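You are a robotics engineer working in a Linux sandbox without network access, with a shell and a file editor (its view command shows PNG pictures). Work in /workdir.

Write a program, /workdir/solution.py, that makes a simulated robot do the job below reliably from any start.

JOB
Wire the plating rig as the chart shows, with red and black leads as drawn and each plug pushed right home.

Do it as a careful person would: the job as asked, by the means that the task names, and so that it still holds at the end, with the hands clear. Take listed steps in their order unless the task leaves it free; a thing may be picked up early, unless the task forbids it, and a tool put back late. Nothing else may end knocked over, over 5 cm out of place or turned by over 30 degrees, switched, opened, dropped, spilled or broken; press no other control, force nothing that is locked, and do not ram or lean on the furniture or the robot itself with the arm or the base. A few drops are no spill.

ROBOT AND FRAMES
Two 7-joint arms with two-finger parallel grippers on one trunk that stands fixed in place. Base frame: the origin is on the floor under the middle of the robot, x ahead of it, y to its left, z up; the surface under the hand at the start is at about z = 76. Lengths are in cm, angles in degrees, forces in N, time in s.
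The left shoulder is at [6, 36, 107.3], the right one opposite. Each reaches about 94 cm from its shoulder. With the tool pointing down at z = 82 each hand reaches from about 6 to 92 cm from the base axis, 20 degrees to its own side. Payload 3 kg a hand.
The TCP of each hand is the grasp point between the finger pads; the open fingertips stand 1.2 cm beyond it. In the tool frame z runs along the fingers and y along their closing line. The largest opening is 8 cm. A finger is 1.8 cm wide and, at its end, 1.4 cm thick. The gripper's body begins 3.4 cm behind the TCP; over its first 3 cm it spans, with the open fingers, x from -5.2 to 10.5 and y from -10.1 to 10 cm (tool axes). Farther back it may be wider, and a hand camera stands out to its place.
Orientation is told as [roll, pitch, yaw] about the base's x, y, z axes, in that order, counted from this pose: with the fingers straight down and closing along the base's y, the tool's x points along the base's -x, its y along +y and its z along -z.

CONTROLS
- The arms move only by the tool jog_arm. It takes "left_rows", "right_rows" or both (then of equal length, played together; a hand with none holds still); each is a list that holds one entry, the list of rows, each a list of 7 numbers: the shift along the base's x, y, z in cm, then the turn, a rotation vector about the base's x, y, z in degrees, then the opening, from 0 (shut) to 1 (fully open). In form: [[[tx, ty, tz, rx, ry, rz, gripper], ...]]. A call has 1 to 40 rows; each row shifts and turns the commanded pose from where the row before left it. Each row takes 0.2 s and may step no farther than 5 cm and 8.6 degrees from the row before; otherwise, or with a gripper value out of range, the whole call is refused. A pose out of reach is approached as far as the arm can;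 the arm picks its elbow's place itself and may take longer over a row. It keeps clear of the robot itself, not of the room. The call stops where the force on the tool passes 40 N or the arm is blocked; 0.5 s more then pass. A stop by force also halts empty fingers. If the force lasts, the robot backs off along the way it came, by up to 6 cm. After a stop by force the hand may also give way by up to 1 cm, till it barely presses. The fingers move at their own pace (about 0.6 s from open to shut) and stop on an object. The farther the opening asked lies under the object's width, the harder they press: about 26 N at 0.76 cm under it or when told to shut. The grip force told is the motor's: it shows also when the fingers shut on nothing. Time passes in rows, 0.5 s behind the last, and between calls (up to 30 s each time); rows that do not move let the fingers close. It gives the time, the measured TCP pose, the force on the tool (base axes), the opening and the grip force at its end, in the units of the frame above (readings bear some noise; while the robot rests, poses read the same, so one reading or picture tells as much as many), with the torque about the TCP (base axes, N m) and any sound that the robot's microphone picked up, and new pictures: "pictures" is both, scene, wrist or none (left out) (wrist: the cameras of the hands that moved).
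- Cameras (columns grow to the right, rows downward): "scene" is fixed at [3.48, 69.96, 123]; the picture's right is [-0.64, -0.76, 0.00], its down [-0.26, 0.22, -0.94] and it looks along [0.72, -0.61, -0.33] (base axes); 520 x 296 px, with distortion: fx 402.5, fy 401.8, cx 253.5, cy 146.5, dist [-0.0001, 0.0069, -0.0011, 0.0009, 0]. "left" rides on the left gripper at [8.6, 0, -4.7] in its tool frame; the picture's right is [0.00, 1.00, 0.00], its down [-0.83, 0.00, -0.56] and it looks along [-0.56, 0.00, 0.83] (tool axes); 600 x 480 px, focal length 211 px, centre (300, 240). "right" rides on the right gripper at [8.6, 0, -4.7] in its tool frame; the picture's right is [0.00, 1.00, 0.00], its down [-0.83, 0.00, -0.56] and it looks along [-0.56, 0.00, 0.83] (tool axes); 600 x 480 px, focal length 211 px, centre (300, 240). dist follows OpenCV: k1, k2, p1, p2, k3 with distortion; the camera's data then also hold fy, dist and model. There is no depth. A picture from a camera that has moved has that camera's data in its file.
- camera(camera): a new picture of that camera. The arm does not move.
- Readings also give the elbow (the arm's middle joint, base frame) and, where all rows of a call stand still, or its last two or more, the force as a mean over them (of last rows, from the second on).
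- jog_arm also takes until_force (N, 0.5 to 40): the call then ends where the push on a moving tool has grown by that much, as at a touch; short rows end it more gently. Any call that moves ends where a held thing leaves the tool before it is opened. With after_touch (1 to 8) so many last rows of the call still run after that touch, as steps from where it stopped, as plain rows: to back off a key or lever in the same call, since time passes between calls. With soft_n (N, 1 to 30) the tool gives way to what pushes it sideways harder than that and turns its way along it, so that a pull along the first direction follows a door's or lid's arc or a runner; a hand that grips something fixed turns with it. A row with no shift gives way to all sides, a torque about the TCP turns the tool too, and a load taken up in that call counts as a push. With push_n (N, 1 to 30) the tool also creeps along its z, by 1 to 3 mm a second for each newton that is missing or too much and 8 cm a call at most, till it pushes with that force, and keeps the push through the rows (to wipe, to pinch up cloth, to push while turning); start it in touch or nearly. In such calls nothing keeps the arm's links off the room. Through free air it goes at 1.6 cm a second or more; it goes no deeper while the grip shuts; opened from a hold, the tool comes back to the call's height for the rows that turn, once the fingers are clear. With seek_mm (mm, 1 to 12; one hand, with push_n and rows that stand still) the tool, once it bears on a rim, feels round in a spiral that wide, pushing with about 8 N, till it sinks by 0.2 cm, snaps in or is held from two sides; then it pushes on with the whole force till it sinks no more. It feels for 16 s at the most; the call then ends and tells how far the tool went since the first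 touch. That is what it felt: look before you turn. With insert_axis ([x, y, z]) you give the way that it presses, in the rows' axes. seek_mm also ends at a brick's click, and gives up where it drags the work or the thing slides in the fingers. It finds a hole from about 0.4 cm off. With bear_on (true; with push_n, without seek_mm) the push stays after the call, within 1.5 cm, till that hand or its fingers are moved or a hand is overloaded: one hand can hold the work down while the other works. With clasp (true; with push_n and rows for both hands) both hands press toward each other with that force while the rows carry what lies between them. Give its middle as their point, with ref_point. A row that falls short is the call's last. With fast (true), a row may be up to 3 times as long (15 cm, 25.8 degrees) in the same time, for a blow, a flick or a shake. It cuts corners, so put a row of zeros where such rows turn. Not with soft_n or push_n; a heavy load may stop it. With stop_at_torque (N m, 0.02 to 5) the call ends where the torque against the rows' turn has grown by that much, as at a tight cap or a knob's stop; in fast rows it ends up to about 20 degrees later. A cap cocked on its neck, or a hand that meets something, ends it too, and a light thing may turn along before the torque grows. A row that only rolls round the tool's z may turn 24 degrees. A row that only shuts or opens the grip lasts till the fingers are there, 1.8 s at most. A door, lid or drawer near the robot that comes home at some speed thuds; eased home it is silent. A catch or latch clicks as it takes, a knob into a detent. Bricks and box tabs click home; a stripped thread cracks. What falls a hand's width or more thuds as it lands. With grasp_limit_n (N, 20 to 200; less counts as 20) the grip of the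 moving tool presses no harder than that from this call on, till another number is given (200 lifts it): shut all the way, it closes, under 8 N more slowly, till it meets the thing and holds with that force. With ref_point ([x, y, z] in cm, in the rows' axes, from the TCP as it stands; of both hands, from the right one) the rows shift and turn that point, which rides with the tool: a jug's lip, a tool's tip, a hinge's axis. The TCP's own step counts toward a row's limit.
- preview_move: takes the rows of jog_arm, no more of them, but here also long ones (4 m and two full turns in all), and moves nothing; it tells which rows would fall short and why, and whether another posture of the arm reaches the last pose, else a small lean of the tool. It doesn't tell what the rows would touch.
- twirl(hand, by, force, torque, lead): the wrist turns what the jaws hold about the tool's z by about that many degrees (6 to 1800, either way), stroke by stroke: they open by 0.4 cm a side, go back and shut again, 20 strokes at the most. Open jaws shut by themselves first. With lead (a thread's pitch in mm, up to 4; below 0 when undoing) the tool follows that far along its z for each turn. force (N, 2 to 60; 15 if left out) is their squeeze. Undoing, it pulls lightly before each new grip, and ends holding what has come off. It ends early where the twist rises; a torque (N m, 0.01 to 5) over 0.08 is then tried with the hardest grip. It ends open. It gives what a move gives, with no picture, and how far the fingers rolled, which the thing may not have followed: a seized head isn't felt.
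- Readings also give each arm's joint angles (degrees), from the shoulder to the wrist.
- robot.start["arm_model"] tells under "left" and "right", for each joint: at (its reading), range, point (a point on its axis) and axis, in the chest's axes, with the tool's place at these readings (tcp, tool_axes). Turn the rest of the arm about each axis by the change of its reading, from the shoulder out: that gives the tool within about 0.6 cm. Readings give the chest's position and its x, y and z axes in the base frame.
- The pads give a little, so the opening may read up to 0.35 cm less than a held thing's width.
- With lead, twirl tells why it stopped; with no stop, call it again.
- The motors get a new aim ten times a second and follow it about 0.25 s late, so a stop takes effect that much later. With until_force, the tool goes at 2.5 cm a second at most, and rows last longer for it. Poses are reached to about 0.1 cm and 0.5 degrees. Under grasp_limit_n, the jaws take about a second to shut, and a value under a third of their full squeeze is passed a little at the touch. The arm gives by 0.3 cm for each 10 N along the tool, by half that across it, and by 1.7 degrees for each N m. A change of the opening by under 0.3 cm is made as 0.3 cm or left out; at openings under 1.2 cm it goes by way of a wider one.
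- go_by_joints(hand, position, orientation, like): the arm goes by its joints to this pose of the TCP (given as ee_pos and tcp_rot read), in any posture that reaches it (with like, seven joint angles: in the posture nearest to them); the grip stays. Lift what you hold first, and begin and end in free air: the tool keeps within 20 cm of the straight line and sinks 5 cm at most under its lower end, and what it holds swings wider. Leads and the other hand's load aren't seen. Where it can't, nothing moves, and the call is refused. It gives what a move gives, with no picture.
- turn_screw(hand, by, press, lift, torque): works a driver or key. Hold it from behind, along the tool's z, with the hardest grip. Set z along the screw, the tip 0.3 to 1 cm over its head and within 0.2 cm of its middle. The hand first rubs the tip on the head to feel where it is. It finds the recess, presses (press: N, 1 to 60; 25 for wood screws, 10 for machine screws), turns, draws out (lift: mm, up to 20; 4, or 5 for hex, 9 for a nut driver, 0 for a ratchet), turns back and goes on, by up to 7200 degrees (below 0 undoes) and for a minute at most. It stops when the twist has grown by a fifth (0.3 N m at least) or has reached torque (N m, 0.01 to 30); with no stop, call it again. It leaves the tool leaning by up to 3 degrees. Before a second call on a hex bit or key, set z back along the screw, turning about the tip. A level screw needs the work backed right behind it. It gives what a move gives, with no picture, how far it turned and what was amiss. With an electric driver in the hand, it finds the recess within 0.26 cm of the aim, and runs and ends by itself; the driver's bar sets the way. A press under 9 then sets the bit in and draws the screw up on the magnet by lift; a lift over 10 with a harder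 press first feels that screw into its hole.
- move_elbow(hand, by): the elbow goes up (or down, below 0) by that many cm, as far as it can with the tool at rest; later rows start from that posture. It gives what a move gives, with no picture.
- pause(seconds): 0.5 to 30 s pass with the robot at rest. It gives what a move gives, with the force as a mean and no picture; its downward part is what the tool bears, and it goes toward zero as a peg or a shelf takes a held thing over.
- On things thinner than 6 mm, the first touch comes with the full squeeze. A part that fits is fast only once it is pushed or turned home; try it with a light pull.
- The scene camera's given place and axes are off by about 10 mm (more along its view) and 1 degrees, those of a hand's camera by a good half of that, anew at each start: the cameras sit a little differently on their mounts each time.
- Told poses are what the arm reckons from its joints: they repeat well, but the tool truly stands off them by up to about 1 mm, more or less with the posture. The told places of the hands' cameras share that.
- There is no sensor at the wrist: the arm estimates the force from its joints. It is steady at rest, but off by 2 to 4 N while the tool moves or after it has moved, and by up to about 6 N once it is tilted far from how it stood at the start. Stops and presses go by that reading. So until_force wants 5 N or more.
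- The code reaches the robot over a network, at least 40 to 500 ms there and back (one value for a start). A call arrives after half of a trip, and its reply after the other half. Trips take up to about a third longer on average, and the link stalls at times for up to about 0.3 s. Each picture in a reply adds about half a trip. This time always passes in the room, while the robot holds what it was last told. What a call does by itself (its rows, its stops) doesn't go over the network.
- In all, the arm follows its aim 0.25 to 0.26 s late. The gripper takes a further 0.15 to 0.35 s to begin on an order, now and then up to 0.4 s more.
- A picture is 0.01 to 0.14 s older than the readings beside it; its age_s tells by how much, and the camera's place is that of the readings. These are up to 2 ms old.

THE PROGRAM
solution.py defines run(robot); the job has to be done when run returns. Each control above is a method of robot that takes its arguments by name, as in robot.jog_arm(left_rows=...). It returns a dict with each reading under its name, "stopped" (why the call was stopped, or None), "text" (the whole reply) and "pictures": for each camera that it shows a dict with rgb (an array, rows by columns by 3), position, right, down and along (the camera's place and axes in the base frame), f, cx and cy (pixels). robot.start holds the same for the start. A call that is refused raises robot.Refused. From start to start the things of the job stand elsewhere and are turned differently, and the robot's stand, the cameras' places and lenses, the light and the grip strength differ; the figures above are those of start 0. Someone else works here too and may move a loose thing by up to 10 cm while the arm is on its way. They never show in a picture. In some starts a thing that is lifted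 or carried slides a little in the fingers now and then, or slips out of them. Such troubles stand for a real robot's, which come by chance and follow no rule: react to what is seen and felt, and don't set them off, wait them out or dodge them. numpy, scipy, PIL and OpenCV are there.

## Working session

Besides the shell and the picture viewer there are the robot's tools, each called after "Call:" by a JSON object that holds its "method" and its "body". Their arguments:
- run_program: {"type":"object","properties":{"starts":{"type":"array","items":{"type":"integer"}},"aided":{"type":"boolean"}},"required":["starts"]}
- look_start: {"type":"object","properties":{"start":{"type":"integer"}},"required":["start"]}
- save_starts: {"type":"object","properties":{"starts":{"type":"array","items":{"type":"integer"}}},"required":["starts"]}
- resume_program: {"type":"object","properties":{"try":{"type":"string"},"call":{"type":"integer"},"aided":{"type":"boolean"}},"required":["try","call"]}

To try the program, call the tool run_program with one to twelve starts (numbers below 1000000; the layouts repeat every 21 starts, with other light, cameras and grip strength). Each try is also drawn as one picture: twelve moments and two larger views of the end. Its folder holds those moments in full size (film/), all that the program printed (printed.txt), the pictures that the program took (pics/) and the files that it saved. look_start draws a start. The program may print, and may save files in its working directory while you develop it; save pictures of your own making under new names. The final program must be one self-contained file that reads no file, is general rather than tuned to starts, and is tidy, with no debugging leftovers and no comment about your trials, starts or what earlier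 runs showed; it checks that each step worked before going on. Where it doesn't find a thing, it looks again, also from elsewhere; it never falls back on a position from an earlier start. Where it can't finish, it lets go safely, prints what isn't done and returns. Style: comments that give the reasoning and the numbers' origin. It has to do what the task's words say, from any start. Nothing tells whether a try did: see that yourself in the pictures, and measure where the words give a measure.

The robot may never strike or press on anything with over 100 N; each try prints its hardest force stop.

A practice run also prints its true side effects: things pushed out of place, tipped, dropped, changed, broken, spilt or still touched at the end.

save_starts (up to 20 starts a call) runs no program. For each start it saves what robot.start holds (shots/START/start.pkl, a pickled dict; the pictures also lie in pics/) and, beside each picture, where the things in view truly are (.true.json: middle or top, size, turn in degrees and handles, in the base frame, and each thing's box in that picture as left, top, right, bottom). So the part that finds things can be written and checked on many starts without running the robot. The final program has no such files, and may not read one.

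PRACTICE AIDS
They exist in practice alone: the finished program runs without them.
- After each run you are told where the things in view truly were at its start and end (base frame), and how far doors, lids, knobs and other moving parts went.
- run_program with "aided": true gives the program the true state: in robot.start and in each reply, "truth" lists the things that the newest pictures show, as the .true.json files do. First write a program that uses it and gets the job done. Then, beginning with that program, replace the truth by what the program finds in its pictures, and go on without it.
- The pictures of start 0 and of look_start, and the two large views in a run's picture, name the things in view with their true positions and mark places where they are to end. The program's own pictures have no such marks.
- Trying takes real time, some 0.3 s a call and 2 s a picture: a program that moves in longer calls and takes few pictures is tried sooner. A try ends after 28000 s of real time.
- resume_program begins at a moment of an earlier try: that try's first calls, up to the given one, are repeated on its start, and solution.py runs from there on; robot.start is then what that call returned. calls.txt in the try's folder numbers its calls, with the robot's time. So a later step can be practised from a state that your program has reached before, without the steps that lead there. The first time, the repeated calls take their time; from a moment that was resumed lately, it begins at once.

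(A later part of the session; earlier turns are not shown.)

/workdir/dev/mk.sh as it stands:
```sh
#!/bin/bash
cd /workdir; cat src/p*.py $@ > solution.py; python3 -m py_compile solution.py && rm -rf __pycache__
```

```bash
cd /workdir && sed -n 1,330p src/p5_job.py
```

```text
# --------------------------------------------------------------------------------------------
# The job

# The chart's five leads, as the sockets that they join; the right-hand one is plugged first.
CHART = [(9, 7), (8, 5), (6, 3), (4, 0), (2, 1)]
# The lanes, as where a lead's left plug is laid.  They leave room for a finger between them,
# and end in steps, so that no two plugs lie side by side.
LANES = [(-15.0, 86.0), (-11.2, 82.5), (-7.4, 79.0), (-3.6, 75.5)]
LEAD_SPAN = CORD_LENGTH - 2 * PLUG_TAIL     # between the plugs' middles of a straight lead
TOW_Z = 34.5            # held this high, a lead touches the bench with its far pin's tip alone
# How a towed lead is lowered, as (cm still to go, height): its far plug is drawn on all the way.
TOW_DESCENT = [(28.0, TOW_Z), (21.0, 31.5), (15.0, 27.5), (9.5, 22.5), (4.5, 15.5), (1.5, CARRY_Z)]
WORK_X = -11.2          # the nearest to the rig that the hand fits at any yaw, with 6 mm to spare
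SNAG_FORCE = 13.0       # above the force reading's drift, and under the pull that drags the rig
HOME_GAP = 0.17         # plugs that have snapped home measure 0 within 1.2 mm, others 3 mm or more
# Three ways to hold a camera over a socket, each with stances for less and less reach.
SOCKET_STANCES = [[(x, 7.4, 13, 60, 0) for x in (-2, -4.5, -7)],
                  [(x, 0, 14, 0, 0) for x in (1, -1, -4, -6)],
                  [(x, -7.4, 13, -60, 0) for x in (-2, -4.5, -7, -9)]]
BENCH_HEIGHT = 76.0     # as told; only where the search begins


class Job:
    def __init__(self, robot):
        self.robot, self.frame = robot, Frame()
        self.left, self.right = self.hands = [Hand(robot, side, self.frame)
                                              for side in ("left", "right")]
        self.filled = set()     # sockets that were seen to hold a plug
        self.snapped = set()    # those of them in which it was heard to snap home
        self.misses = []        # places where a try at a plug has failed
        self.raked = []         # (a plug's place, the y at which its cord was hooked)
        self.laid = None        # where the plug in work was just laid down
        self.used_lanes = []    # lanes that hold a lead
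        self.labels = None      # set once the cameras are calibrated

    # ---- Getting about and looking

    def rise(self, hand):
        """Lift an empty hand above the rig.  A plugged-in cord that hangs on it is shed first."""
        low = hand.pose
        if low[2] > FLY_Z - 0.5:
            return
        for opening in (FULL_OPENING, 0.0, FULL_OPENING / 2):
            if not hand.move(at_height(low, FLY_Z), touch=SNAG_FORCE if self.filled else None):
                return
            hand.move(at_height(low, max(low[2], 2.0)), step=2.0)
            hand.grip(opening)
        raise Trouble(f"a cord hangs on the {hand.side} hand")

    def park(self, hand):
        """Lift a hand and take it out to its own side, away from the bench."""
        self.rise(hand)
        rest = np.array([*self.frame.from_base(np.array([48.0, 52.0 * hand.sign, 108.0])), 0, 0])
        if np.linalg.norm(hand.pose[:3] - rest[:3]) > 3:
            hand.move(at_height(hand.pose, max(hand.pose[2], FLY_Z + 3)), rest)
        if hand.twisted:
            hand.untwist()

    def fly(self, hand, pose, opening=PICK_OPENING):
        """Take an empty hand to a pose by a way above the rig, with the other one parked."""
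        self.park(self.right if hand is self.left else self.left)
        if hand.twisted:
            self.park(hand)
        self.rise(hand)
        way = [at_height(pose, FLY_Z)] if pose[2] < FLY_Z - 0.5 else []
        hand.move(*way, pose, opening=opening)

    def look_from(self, y, *stances):
        """A picture from the first stance near y that the nearer hand, or else the other, reaches.

        A stance is a left hand's pose with its y counted from there; the right hand mirrors it.
        """
        for hand in sorted(self.hands, key=lambda hand: abs(hand.pose[1] - y) + hand.pose[2]):
            for stance in stances:
                pose = np.array(stance) * [1, hand.sign, 1, hand.sign, 1] + [0, y, 0, 0, 0]
                if hand.reach_margin(pose) > 1.0:
                    self.fly(hand, pose)
                    picture = hand.look()
                    if not self.labels.follow(picture):
                        self.locate_rig_again()
                        raise Trouble("the rig was not where it had been")
                    return picture
        raise Trouble("no hand reaches the place to look from")

    def survey(self, y, attempt=0):
        """The bench for 30 cm on both sides of y; later attempts look from elsewhere."""
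        y += (0, 7, -7)[attempt % 3]
        z = (22.0, 27.0)[attempt // 3 % 2]
        picture = self.look_from(y, (-7, 0, z, 0, 0), (-10, 0, z, 0, 0), (-13, 0, z, 0, 5))
        return BenchView(picture, ((BENCH_EDGE - 1, 9), (y - 40, y + 40)), 0.125)

    def loose_plugs(self, views):
        """The plugs in these views, each from the one that shows it best."""
        plugs = [plug for view in views for plug in view.plugs(self.filled)]
        plugs.sort(key=lambda plug: abs(plug.middle[1] - plug.view.eye[1]) / 50 - plug.score)
        return [plug for i, plug in enumerate(plugs) if not any(
            other.view is not plug.view and other.colour == plug.colour
            and np.linalg.norm(other.middle - plug.middle) < 1.5 for other in plugs[:i])]

    def missed(self, plug):
        """How many tries have failed where this plug lies."""
        return sum(np.linalg.norm(place - plug.middle) < 2.5 for place in self.misses)

    def trouble_with(self, plug):
        """A rating of how hard a plug will be to take, in cm of detour that it is worth.

        Lifting a lead from under another one throws that about, so it is the last resort.
        """
        return (2 * crowding(plug) + 25 * plug.view.covered(plug) + 30 * max(1.05 - plug.score, 0)
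                + 5 * self.missed(plug))

    # ---- Setting up

    def locate_rig(self):
        """Find the rig in the first pictures, or else from other places; returns the pictures."""
        pictures = [Picture(hand, self.robot.start["pictures"][hand.side]) for hand in self.hands]
        for x, y, z, lean in [(58, 18, 104, 0), (52, 30, 112, 10), (60, 26, 100, 5), (0, 0, 0, 0)]:
            found = find_rig(pictures, BENCH_HEIGHT)
            if found:
                self.frame.place(*found)
                for search in (4.0, 2.0, 1.0):
                    sightings = [(picture, find_sockets(picture, search)) for picture in pictures]
                    if sum(len(sockets) for _, sockets in sightings) < 4:
                        break
                    adjust(self.frame, self.hands, sightings)
                else:
                    return pictures
            if z:
                self.frame.place(np.zeros(3), 0.0)
                for hand in self.hands:
                    hand.mount = np.zeros(7)
                    hand.move([x, y * hand.sign, z, 0, lean])
                pictures = [hand.look() for hand in self.hands]
        raise Trouble("the rig is not to be seen")

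    def locate_rig_again(self):
        """Find a rig that has been moved; its sockets may be full by now, so go by the lettering."""
        pictures = []
        for hand in self.hands:
            self.fly(hand, np.array([-18.0, 14.0 * hand.sign, 27.0, 0, 0]))
            pictures.append(hand.look())
        found = find_rig(pictures, self.frame.origin[2])
        if found:
            self.frame.place(*found)
            for picture in 3 * pictures:
                self.labels.follow(picture)

    def calibrate(self):
        """Fix the rig and the cameras' seats from views at different heights, yaws and leans."""
        pictures = self.locate_rig()
        sightings = [(picture, find_sockets(picture, 1.0)) for picture in pictures]
        for hand in (self.right, self.left):
            for x, y, z, yaw, lean in [(-10, 18, 22, 0, -10), (-11, 10, 14, 40, 0),
                                       (-9, 14, 9, 0, 20), (-10, 18, 15, -40, 0)]:
                self.fly(hand, np.array([x, y * hand.sign, z, yaw * hand.sign, lean]))
                pictures.append(hand.look())
                sightings.append((pictures[-1], find_sockets(pictures[-1], 2.0)))
                adjust(self.frame, self.hands, sightings)
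        sightings = [(picture, find_sockets(picture, 0.6)) for picture in pictures]
        miss = adjust(self.frame, self.hands, sightings)
        count = sum(len(sockets) for _, sockets in sightings)
        if count < 20 or miss > 1.0:
            raise Trouble("the cameras do not agree on where the sockets are")
        self.labels = Labels(pictures[2:])
        for hand in (self.right, self.left):
            self.feel_bench(hand)

    def feel_bench(self, hand):
        """The cameras give the bench's height to 2 mm; a grasp needs it to 1 mm."""
        for x, y in ((-12, 44), (-6, 48), (-16, 50)):
            pose = np.array([x, y * hand.sign, fingertip_drop(PLUG_LEAN), 0, PLUG_LEAN])
            self.fly(hand, pose + [0, 0, 1.8, 0, 0])
            touched = (hand.move(pose + [0, 0, 0.5, 0, 0], step=0.25, touch=6)
                       or hand.move(pose - [0, 0, 0.7, 0, 0], step=0.08, touch=6))
            error = hand.pose[2] - pose[2]
            self.rise(hand)
            if touched and abs(error) < 0.33:
                hand.height_error = error
                return

    # ---- Handling one plug

    def grips(self, middle, yaw):
        """The grips by which a plug lying there can be taken, the best for plugging in first."""
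        found = []
        for lean, backwards in ((PLUG_LEAN, False), (0.0, False), (0.0, True)):
            for skew in (0.0, -15.0, 15.0):
                grips = [Grip(hand, lean, backwards, skew) for hand in self.hands]
                pose = grips[0].taking_pose(middle, yaw)
                grips = [grip for grip in grips if grip.reaches(pose)]
                if grips and fits(pose, self.filled):
                    found += sorted(grips, key=lambda grip: -grip.hand.reach_margin(pose))
        return found

    def lower(self, hand, pose):
        """Go gently down to a pose on the bench; returns how far above it something is in the way."""
        hand.move(pose + [0, 0, 1.6, 0, 0], step=2.5)
        hand.move(pose, step=0.25, touch=6)
        return hand.pose[2] - pose[2]

    def look_closer(self, grip, plug):
        """The hand's pose for a grip, from a new picture taken right above it."""
        self.fly(grip.hand, at_height(grip.taking_pose(plug.middle, plug.yaw), FLY_Z))
        view = BenchView(grip.hand.look(), [(c - 8, c + 8) for c in plug.middle[:2]], 0.08)
        for seen in view.plugs(self.filled):
            apart = seen.middle - plug.middle
            if (seen.colour == plug.colour and abs(wrap(seen.yaw - plug.yaw)) < 25
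                    and np.linalg.norm(apart) < 1.5 and abs(apart @ heading(plug.yaw + 90)) < 0.9):
                pose = grip.taking_pose(seen.middle, seen.yaw)
                if not fits(pose, self.filled, margin=0.2):
                    raise Trouble(f"the {plug} lies too near the rig")
                return seen, pose
        raise Trouble(f"the {plug} is no longer there")

    def take(self, grip, plug):
        """Grasp a plug and lift it."""
        hand = grip.hand
        self.misses.append(plug.middle)
        for onward in (-0.9, 1.8, -0.9):
            plug, pose = self.look_closer(grip, plug)
            hand.move(at_height(pose, CARRY_Z))
            if self.lower(hand, pose) < 0.2:
                break
            # A finger stands on a neighbouring lead.  Opening under light pressure rolls it aside,
            # and an upright grip may as well go for the rear or the front of the plug's body.
            hand.shift(z=-0.12)
            hand.grip(PICK_OPENING + 3.0)
            hand.shift(z=2.0)
            if not grip.lean:
                grip.along += onward
        else:
            raise Trouble(f"there is no room for the fingers beside the {plug}")
        width = hand.grip(0.0)
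        # The pads give by 1 to 2 mm.  A cord that is caught along with the plug adds 2 mm.
        if not 1.0 < width < 1.28:
            hand.grip(PICK_OPENING)
            raise Trouble(f"the fingers shut to {width} cm on the {plug}")
        self.misses.pop()
        grip.rise = hand.pose[2] - PLUG_RADIUS
        self.carry(hand, at_height(hand.pose, CARRY_Z), step=2.0)

    def carry(self, hand, *poses, step=3.0):
        """Move a held plug, and check that it is still there and that its lead comes along."""
        caught = hand.move(*poses, step=step, turn=6.0, touch=SNAG_FORCE if self.filled else None)
        if hand.width < 0.8:
            raise Trouble("the plug slipped out of the fingers")
        if caught:
            raise Trouble("the lead is caught on something")

    def draw_to(self, grip, goal):
        """Carry a plug to above a pose.

        A lead that is pulled to the right comes out along its own line, so that it brushes no
        neighbour.  Its plug is turned only at the very end: the stiff cord bows out behind a
        turned plug, and would push the free end off the bench if that went on along the way.
        """
        hand, goal = grip.hand, at_height(goal, CARRY_Z)
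        x, y, _, yaw, lean = hand.pose
        way = []
        if y > goal[1] + 4 and wrap(yaw + 180 * grip.backwards) < 0:
            if y > goal[1] + 24:
                way.append([x, goal[1] + 22, CARRY_Z, yaw, lean])
            way.append([goal[0], goal[1] + 2, CARRY_Z, yaw, lean])
        self.carry(hand, *[pose for pose in way if hand.reach_margin(pose) > 0.5], goal)

    def put_down(self, hand, pose):
        self.carry(hand, pose + [0, 0, 1.5, 0, 0], step=2.5)
        hand.move(pose + [0, 0, 0.15, 0, 0], step=0.3, touch=6)
        hand.grip(PICK_OPENING)
        self.rise(hand)

    def ways_to_rake(self, plug):
        """Yields (cost, hand, pose, pull) for hooking the shut fingertips behind a plug's cord."""
        tried = [y for place, y in self.raked if np.linalg.norm(place - plug.middle) < 0.7]
        for back, point in enumerate(plug.view.cord(plug, 24)):
            if point[0] < WORK_X - 1.5:
                continue
            # The last of these sets the fingertips on top of the cord, for want of room behind it.
            for behind, drawback in ((2.0, 0.0), (1.6, 0.4), (1.25, 0.75), (0.3, 15.0)):
                tips = point + [behind, 0, 0]
                clutter = plug.view.clutter(tips, 90.0, np.linspace(-1.5, 1.5, 9),
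                                            np.linspace(-0.95, 0.95, 11))
                cost = (10 * clutter + 0.4 * abs(back - 1) + drawback
                        + 8 * sum(abs(y - tips[1]) < 1.5 for y in tried))
                # The cord is taken just clear of the rig; under 2.5 cm it springs back.
                pull = max(point[0] - (WORK_X - 1.0), 2.5) + behind - 1.1
                for lean in (10.0, 20.0, 28.0):
                    # The fingertips' middle lies 1.2 cm beyond the TCP.
                    pose = np.array([tips[0] - 1.2 * np.sin(np.radians(lean)), tips[1],
                                     fingertip_drop(lean) + 0.12, 0, lean])
                    hands = [hand for hand in self.hands if hand.reach_margin(pose) > 0.5]
                    if hands and fits(pose, self.filled, SHUT_HAND, 0.25):
                        hand = max(hands, key=lambda hand: hand.reach_margin(pose)
                                   - 0.5 * abs(hand.pose[1] - pose[1]))
                        yield cost + lean / 30, hand, pose, min(pull, pose[0] - WORK_X + 2.5)

    def rake(self, plug):
        """Draw a plug away from the rig by its cord.  The next look tells how far it has come."""
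        best = min(self.ways_to_rake(plug), key=lambda way: way[0], default=None)
        self.misses.append(plug.middle)
        if best is None or plug.middle[0] < WORK_X - 2:
            raise Trouble(f"the hand does not get at the {plug}")
        _, hand, pose, pull = best
        self.raked.append((plug.middle, pose[1]))
        self.fly(hand, at_height(pose, FLY_Z), opening=0.0)
        self.lower(hand, pose)
        hand.shift(x=-pull, step=0.5, touch=10)
        hand.shift(x=0.5, z=1.0)
        self.rise(hand)
        self.misses.pop()

    def recover(self, trouble):
        """Report a trouble, set down whatever is held, and lift both hands."""
        print("trouble:", trouble)
        self.laid = None
        for hand in self.hands:
            try:
                if hand.opening == 0 and hand.width > 0.8:
                    # A lead that is caught goes slack as it is lowered, so go down where possible.
                    pose = at_height(hand.pose, fingertip_drop(hand.pose[4]) + 0.3)
                    while pose[0] > WORK_X and not fits(pose, self.filled, margin=0.2):
                        pose[0] -= 0.5
                    self.carry(hand, at_height(pose, np.clip(hand.pose[2], 3.0, CARRY_Z)), step=1.5)
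                    self.put_down(hand, pose)
            except Trouble as further:
                print("trouble:", further)
            try:
                if hand.pose[2] < FLY_Z - 0.5 and hand.width > 0.3:
```

```bash
cd /workdir && sed -n 330,650p src/p5_job.py
```

```text
                if hand.pose[2] < FLY_Z - 0.5 and hand.width > 0.3:
                    hand.grip(max(hand.opening, PICK_OPENING))
                self.rise(hand)
            except Trouble as further:
                print("trouble:", further)

    # ---- Clearing the strip in front of the rig

    def ways_to_lane(self, plug, lane):
        """The (grip, end pose) pairs by which the left hand can lay a lead's left plug in a lane."""
        ways = []
        for grip in self.grips(plug.middle, plug.yaw):
            if grip.hand is self.left and not grip.lean:
                # Tilting the fingers outward gains 7 cm of reach; the plug then drops by 7 mm.
                tilts = np.array([[0, 0, 0, 0, 0], [0, 0, 0.7, 0, -20 if grip.backwards else 20]])
                ends = (grip.pose([lane[0], y, PLUG_RADIUS], 90.0) + tilt
                        for y in np.arange(lane[1], 63.0, -1.0) for tilt in tilts)
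                end = next((end for end in ends if grip.reaches(end)), None)
                if end is not None:
                    ways.append((grip, end))
        return ways

    def tow(self, hand, cord, end):
        """Peel the held lead off the bench and draw it to above a pose, its far tip trailing.

        A plug that slides flat on the bench hooks into other plugs and takes their leads along,
        and one that hangs free swings.  Tilted up on its tip it does neither.
        """
        top = np.array([np.clip(cord[-1, 0], -13, -6), cord[-1, 1] + 12, TOW_Z, end[3], 0])
        entry = np.array([max(end[0], -13), top[1] + 8, *top[2:]])
        for pose in (top, entry):
            while hand.reach_margin(pose) < 1 and pose[1] < 40:
                pose[1] += 1
        self.carry(hand, at_height(0.7 * hand.pose + 0.3 * top, 25.0), top, step=2.5)
        self.carry(hand, entry, step=1.0)
        self.robot.pause(seconds=2.0)
        way = [np.array([end[0], end[1] - to_go, z, end[3], end[4] * (1 - to_go / TOW_DESCENT[0][0])])
               for to_go, z in TOW_DESCENT]
        self.carry(hand, *way, step=1.2)

    def stow(self, heads, view):
        """Take one of the leads with these left plugs a step toward a lane that `view` shows free.

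        Blacks fill the lanes from the bench's edge and reds from the back, so a lead that strays
        onto its neighbour is mostly the one that is fetched first.
        """
        taken = {lane: (lane in self.used_lanes) + view.clutter(
            [lane[0], 55], 90.0, np.linspace(-8, 8, 17), np.linspace(-1.5, 1.5, 21)) for lane in LANES}
        lanes = [lane for lane in LANES if taken[lane] < 0.8] or [min(LANES, key=taken.get)]

        def lane_for(plug):
            return min(lanes) if plug.colour == "black" else max(lanes)

        plug = min(heads, key=lambda plug: plug.middle[0] + self.trouble_with(plug) - 0.5 * plug.view.slant(plug)
                   + (0 if self.ways_to_lane(plug, lane_for(plug)) else 3))
        lane = lane_for(plug)
        ways = self.ways_to_lane(plug, lane)
        if not ways:
            self.rake(plug)
            return
        grip, end = max(ways, key=lambda way: (not way[0].skew, way[0].backwards))
        self.take(grip, plug)
        self.tow(self.left, plug.view.cord(plug, 30), end)
        self.put_down(self.left, end)
        self.used_lanes.append(lane)
        self.straighten(plug.colour, np.array([lane[0], end[1] - LEAD_SPAN, PLUG_RADIUS]))

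    def straighten(self, colour, place):
        """Put the right-hand plug of a lead just stowed in its place, if it has strayed."""
        plugs = [plug for plug in self.survey(40).plugs(self.filled)
                 if plug.colour == colour and plug.yaw < 0]
        plug = min(plugs, key=lambda plug: abs(plug.middle[1] - place[1] - 0.5), default=None)
        if plug is None or abs(plug.middle[1] - place[1]) > 6 or abs(plug.middle[0] - place[0]) < 1.2:
            return
        for grip in sorted(self.grips(plug.middle, plug.yaw), key=lambda grip: grip.lean):
            pose = grip.pose(place, -90.0)
            if grip.reaches(pose) and fits(pose, self.filled):
                self.take(grip, plug)
                self.carry(grip.hand, at_height(pose, CARRY_Z))
                self.put_down(grip.hand, pose)
                return

    # ---- Making the connections

    def begin_lead(self, attempt):
        """One step toward the next connection: stow a lead that is in the way, or fetch one."""
        # The two connections on the right may be made in either order.
        sockets = [right for right, _ in CHART if right not in self.filled]
        wanted = {SOCKET_COLOURS[k]: k for k in (sockets[:2] if len(sockets) == len(CHART) else sockets[:1])}
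        if self.laid is not None:
            plugs = [plug for plug in self.survey(self.laid[1]).plugs(self.filled)
                     if np.linalg.norm(plug.middle[:2] - self.laid) < 12]
        else:
            views = [self.survey(y, attempt) for y in (45.0, 14.0)]
            plugs = self.loose_plugs(views)
            heads = [plug for plug in plugs if plug.middle[1] < 60 and left_hand(plug)]
            if attempt < 9 and (len(heads) > 1 or any(plug.colour not in wanted for plug in heads)):
                self.stow(heads, views[0])
                return
            if heads or not self.filled:
                plugs = self.loose_plugs(views + [self.survey(-12.0, attempt)])
        plugs = [plug for plug in plugs if plug.colour in wanted and (attempt >= 3 or not left_hand(plug))]
        if not plugs:
            self.laid = None
            raise Trouble(f"no loose {' or '.join(wanted)} lead is to be seen")
        # A lead in front of the rig goes first; of those in the lanes, the one nearest the middle.
        plug = min(plugs, key=lambda plug: self.trouble_with(plug) + 2 * crowding(plug) + 20 * left_hand(plug)
                   + min(plug.middle[1], 24) + 0.3 * abs(plug.middle[0] - WORK_X))
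        self.used_lanes = [lane for lane in self.used_lanes
                           if plug.middle[1] < 24 or abs(lane[0] - plug.middle[0]) > 1.9]
        self.bring(plug, wanted[plug.colour], None)

    def far_end(self, socket, attempt):
        """The loose plug of the lead that is plugged into a socket."""
        colour = SOCKET_COLOURS[socket]
        last = all(self.filled & set(pair) for pair in CHART if SOCKET_COLOURS[pair[0]] == colour)
        for offset in (18.0, -12.0):
            view = self.survey(SOCKETS[socket, 1] + offset, attempt)
            plugs = [plug for plug in view.plugs(self.filled) if plug.colour == colour
                     and np.linalg.norm(plug.middle - SOCKETS[socket]) < CORD_LENGTH + 8]
            plug = view.other_end(socket, plugs)
            # With no other lead of its colour left, the cord need not be followed all the way.
            if plug or (last and plugs and plugs[0].score > 1.0):
                return plug or plugs[0]
        raise Trouble(f"the other end of the lead in {SOCKET_NAMES[socket]} is not to be seen")

    def resting_place(self, grip, socket, anchor, keep_off):
        """Where to lay the held plug so that one of the hands can take it on to its socket.

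        That is clear of the finished cords and the places to `keep_off`, and so that the lead lies
        nearly straight: a loose lead is pulled up to its socket, and one that hangs on an `anchor`
        socket away from that.
        """
        if anchor is None:
            side, ys = -1, SOCKETS[socket, 1] + np.arange(6, 42, 2)
        else:
            side, ys = 1, SOCKETS[anchor, 1] + np.array([30, 28, 32, 26, 24, 22])
        middles = [np.array([WORK_X, y, PLUG_RADIUS]) for y in ys]
        middles.sort(key=lambda middle: 2 * any(np.linalg.norm(middle - place) < 4 for place in keep_off)
                     + any(abs(middle[1] - SOCKETS[k, 1]) < 5 for k in self.filled))
        # The cord's spring may turn the plug a little when it is let go.
        for turns in ((0, -8, 12), (0,)):
            for middle in middles:
                for yaw in (75.0, 60.0, 90.0):
                    pose = grip.pose(middle, side * yaw)
                    if grip.reaches(pose) and fits(pose, self.filled) and all(
                            any(other.serves(socket) for other in self.grips(middle, side * turned))
                            for turned in np.minimum(yaw + np.array(turns), 95)):
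                        return pose
        return None

    def lay_down(self, grip, place):
        self.draw_to(grip, place)
        self.put_down(grip.hand, place)
        self.laid = place[:2]

    def push_home(self, grip, socket, beyond=0.4):
        """Push the held plug, whose pin is in the socket, toward a place `beyond` home, and let go.

        The socket's spring gives way at 20 to 24 N, 5 mm before the bottom.  A plug that is held
        askew binds there, and a harder push would only shove the rig; let go, it lines itself up.
        """
        hand = grip.hand
        if not hand.snapped:
            hand.thrust(grip.socket_pose(socket, -beyond)[0])
        hand.grip(PICK_OPENING)
        hand.move(hand.pose + [-1, 0, 3, 0, 0], at_height(hand.pose - [2, 0, 0, 0, 0], FLY_Z), step=2.0)
        if hand.snapped:
            self.snapped.add(socket)

    def insert(self, grip, socket):
        """Bring the held plug's pin into a socket; returns whether it went in."""
        hand = grip.hand
        before, home = grip.socket_pose(socket, PIN_LENGTH + 0.8), grip.socket_pose(socket, 0.0)
        self.draw_to(grip, before - [0.5, 0, 0, 0, 0])
        self.carry(hand, before, step=1.5)
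        self.carry(hand, before)
        hand.snapped = False
        hand.move(home, step=0.25, touch=7)
        if home[0] - hand.pose[0] > PIN_LENGTH - 0.6 and hand.width > 0.8:
            hand.seek(5, 9)
        if home[0] - hand.pose[0] > PIN_LENGTH - 0.6 or hand.width < 0.8:
            self.carry(hand, before - [0.5, 0, 0, 0, 0], step=1.0)
            return False
        self.filled.add(socket)
        self.push_home(grip, socket)
        return True

    def gap(self, socket):
        """Look down on a socket: how far its plug stands out from home, or None for no plug.

        The hand's shadow can hide a black plug's outline, and a push may have shifted the rig.
        So it takes two looks from different sides to tell that a plug is not home.
        """
        seen = []
        for stances in SOCKET_STANCES + SOCKET_STANCES[:1]:
            gap = gap_at(self.look_from(SOCKETS[socket, 1], *stances), socket)
            if gap is not None and -HOME_GAP < gap < PIN_LENGTH - 0.2:
                if gap < HOME_GAP or any(abs(gap - other) < 0.2 for other in seen):
                    return gap
                seen.append(gap)
        return min(seen, default=None)

    def check(self, socket):
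        """Whether a socket holds a plug right home; one that stands out is taken and pushed again."""
        for pushes, beyond in enumerate((0.4, 0.55, 0.7, 0.7, None)):
            gap = self.gap(socket)
            if gap is None:
                self.filled.discard(socket)
                self.snapped.discard(socket)
                return False
            # A plug that looks home but was not heard to snap gets one more push, to be sure.
            if gap < HOME_GAP and (pushes or socket in self.snapped):
                return True
            if beyond is None:
                return False
            grip = max((Grip(hand) for hand in self.hands),
                       key=lambda grip: grip.hand.reach_margin(grip.socket_pose(socket, 0)))
            pose = grip.socket_pose(socket, gap)
            self.fly(grip.hand, at_height(pose, FLY_Z))
            if self.lower(grip.hand, pose) > 0.3 or grip.hand.grip(0.0) < 0.8:
                print(f"trouble: the plug in {SOCKET_NAMES[socket]} could not be taken again")
                grip.hand.grip(PICK_OPENING)
                continue
            grip.hand.snapped = False
            self.push_home(grip, socket, beyond)

    def bring(self, plug, socket, anchor):
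        """Take a plug one step toward its socket: rake it, lay it in a better place, or plug it in."""
        grips = self.grips(plug.middle, plug.yaw)
        fresh = self.laid is not None and np.linalg.norm(self.laid - plug.middle[:2]) < 4
        self.laid = None
        if not fresh and (crowding(plug) > 0.6 or self.missed(plug)):
            grips.sort(key=lambda grip: grip.lean)
        else:
            grips.sort(key=lambda grip: not grip.serves(socket))
        keep_off = [other.middle for other in plug.view.plugs(self.filled)
                    if np.linalg.norm(other.middle - plug.middle) > 0.5]
        if fresh:       # laying it down in the same place again would be of no use
            keep_off.append(plug.middle)
        for grip in grips:
            place = self.resting_place(grip, socket, anchor, keep_off)
            if grip.serves(socket):
                self.take(grip, plug)
                if self.insert(grip, socket):
                    if self.check(socket):
                        print(f"a {plug.colour} plug is home in {SOCKET_NAMES[socket]}")
                    return
                print("trouble: the pin did not find", SOCKET_NAMES[socket])
                if place is None:
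                    raise Trouble("there is no good place to lay the plug down")
                self.carry(grip.hand, at_height(grip.hand.pose, CARRY_Z))
            elif place is None:
                continue
            else:
                self.take(grip, plug)
            self.lay_down(grip, place)
            return
        if grips:
            self.misses.append(plug.middle)
            raise Trouble(f"no hand can take the {plug} to {SOCKET_NAMES[socket]}")
        self.rake(plug)

    def wire(self):
        """Make the connections that are missing, one step after each look at the bench."""
        failures, steps = 0, 0
        while len(self.filled) < len(SOCKETS) and steps < (16 if self.filled else 32):
            before = len(self.filled)
            begun = [pair for pair in CHART if len(self.filled & set(pair)) == 1]
            try:
                if begun:
                    anchor, socket = sorted(begun[0], key=lambda socket: socket not in self.filled)
                    self.bring(self.far_end(anchor, failures), socket, anchor)
                else:
                    self.begin_lead(failures)
            except Trouble as trouble:
                failures += 1
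                self.recover(trouble)
            steps += 1
            if len(self.filled) > before:
                failures, steps, self.misses = 0, 0, []

    def inspect(self):
        """Look at every plug again; returns the sockets that hold none right home."""
        good = set()
        for socket in sorted(self.filled):
            try:
                if self.check(socket):
                    good.add(socket)
            except Trouble as trouble:
                self.recover(trouble)
        return sorted(set(range(len(SOCKETS))) - good)


def run(robot):
    job, wanting = Job(robot), range(len(SOCKETS))
    try:
        try:
            job.calibrate()
        except Trouble as trouble:
            job.recover(trouble)
            job.calibrate()
        for _ in range(3):
            job.wire()
            wanting = job.inspect()
            if not wanting:
                break
    except Trouble as trouble:
        job.recover(trouble)
    for hand in job.hands:
        try:
            job.park(hand)
        except Trouble as trouble:
            job.recover(trouble)
    if wanting:
        print("not done: no plug is right home in", ", ".join(SOCKET_NAMES[k] for k in wanting))
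    else:
        print("done: all five leads are plugged in as the chart shows")
```

```bash
cd /workdir && dev/mk.sh dev/dbg.py && grep -c "slip" solution.py && tail -5 solution.py
```

```text
2
    try: _run0(robot)
    finally:
        for l in _LOG: l.pop('rgb')
        _print('troubles',sum('## trouble' in c for c in _CALLS),'rakes',sum('## raking' in c for c in _CALLS),'relays',sum('## handing' in c for c in _CALLS),'snaps',sum("['snap" in c for c in _CALLS),'thuds',sum('thud' in c for c in _CALLS),'untwist',sum('## untwisting' in c for c in _CALLS),'repush',sum('## pushing again' in c for c in _CALLS))
        _pk.dump(_LOG,open('log.pkl','wb')); open('trace.txt','w').write('\n'.join(_CALLS)+'\n')
```

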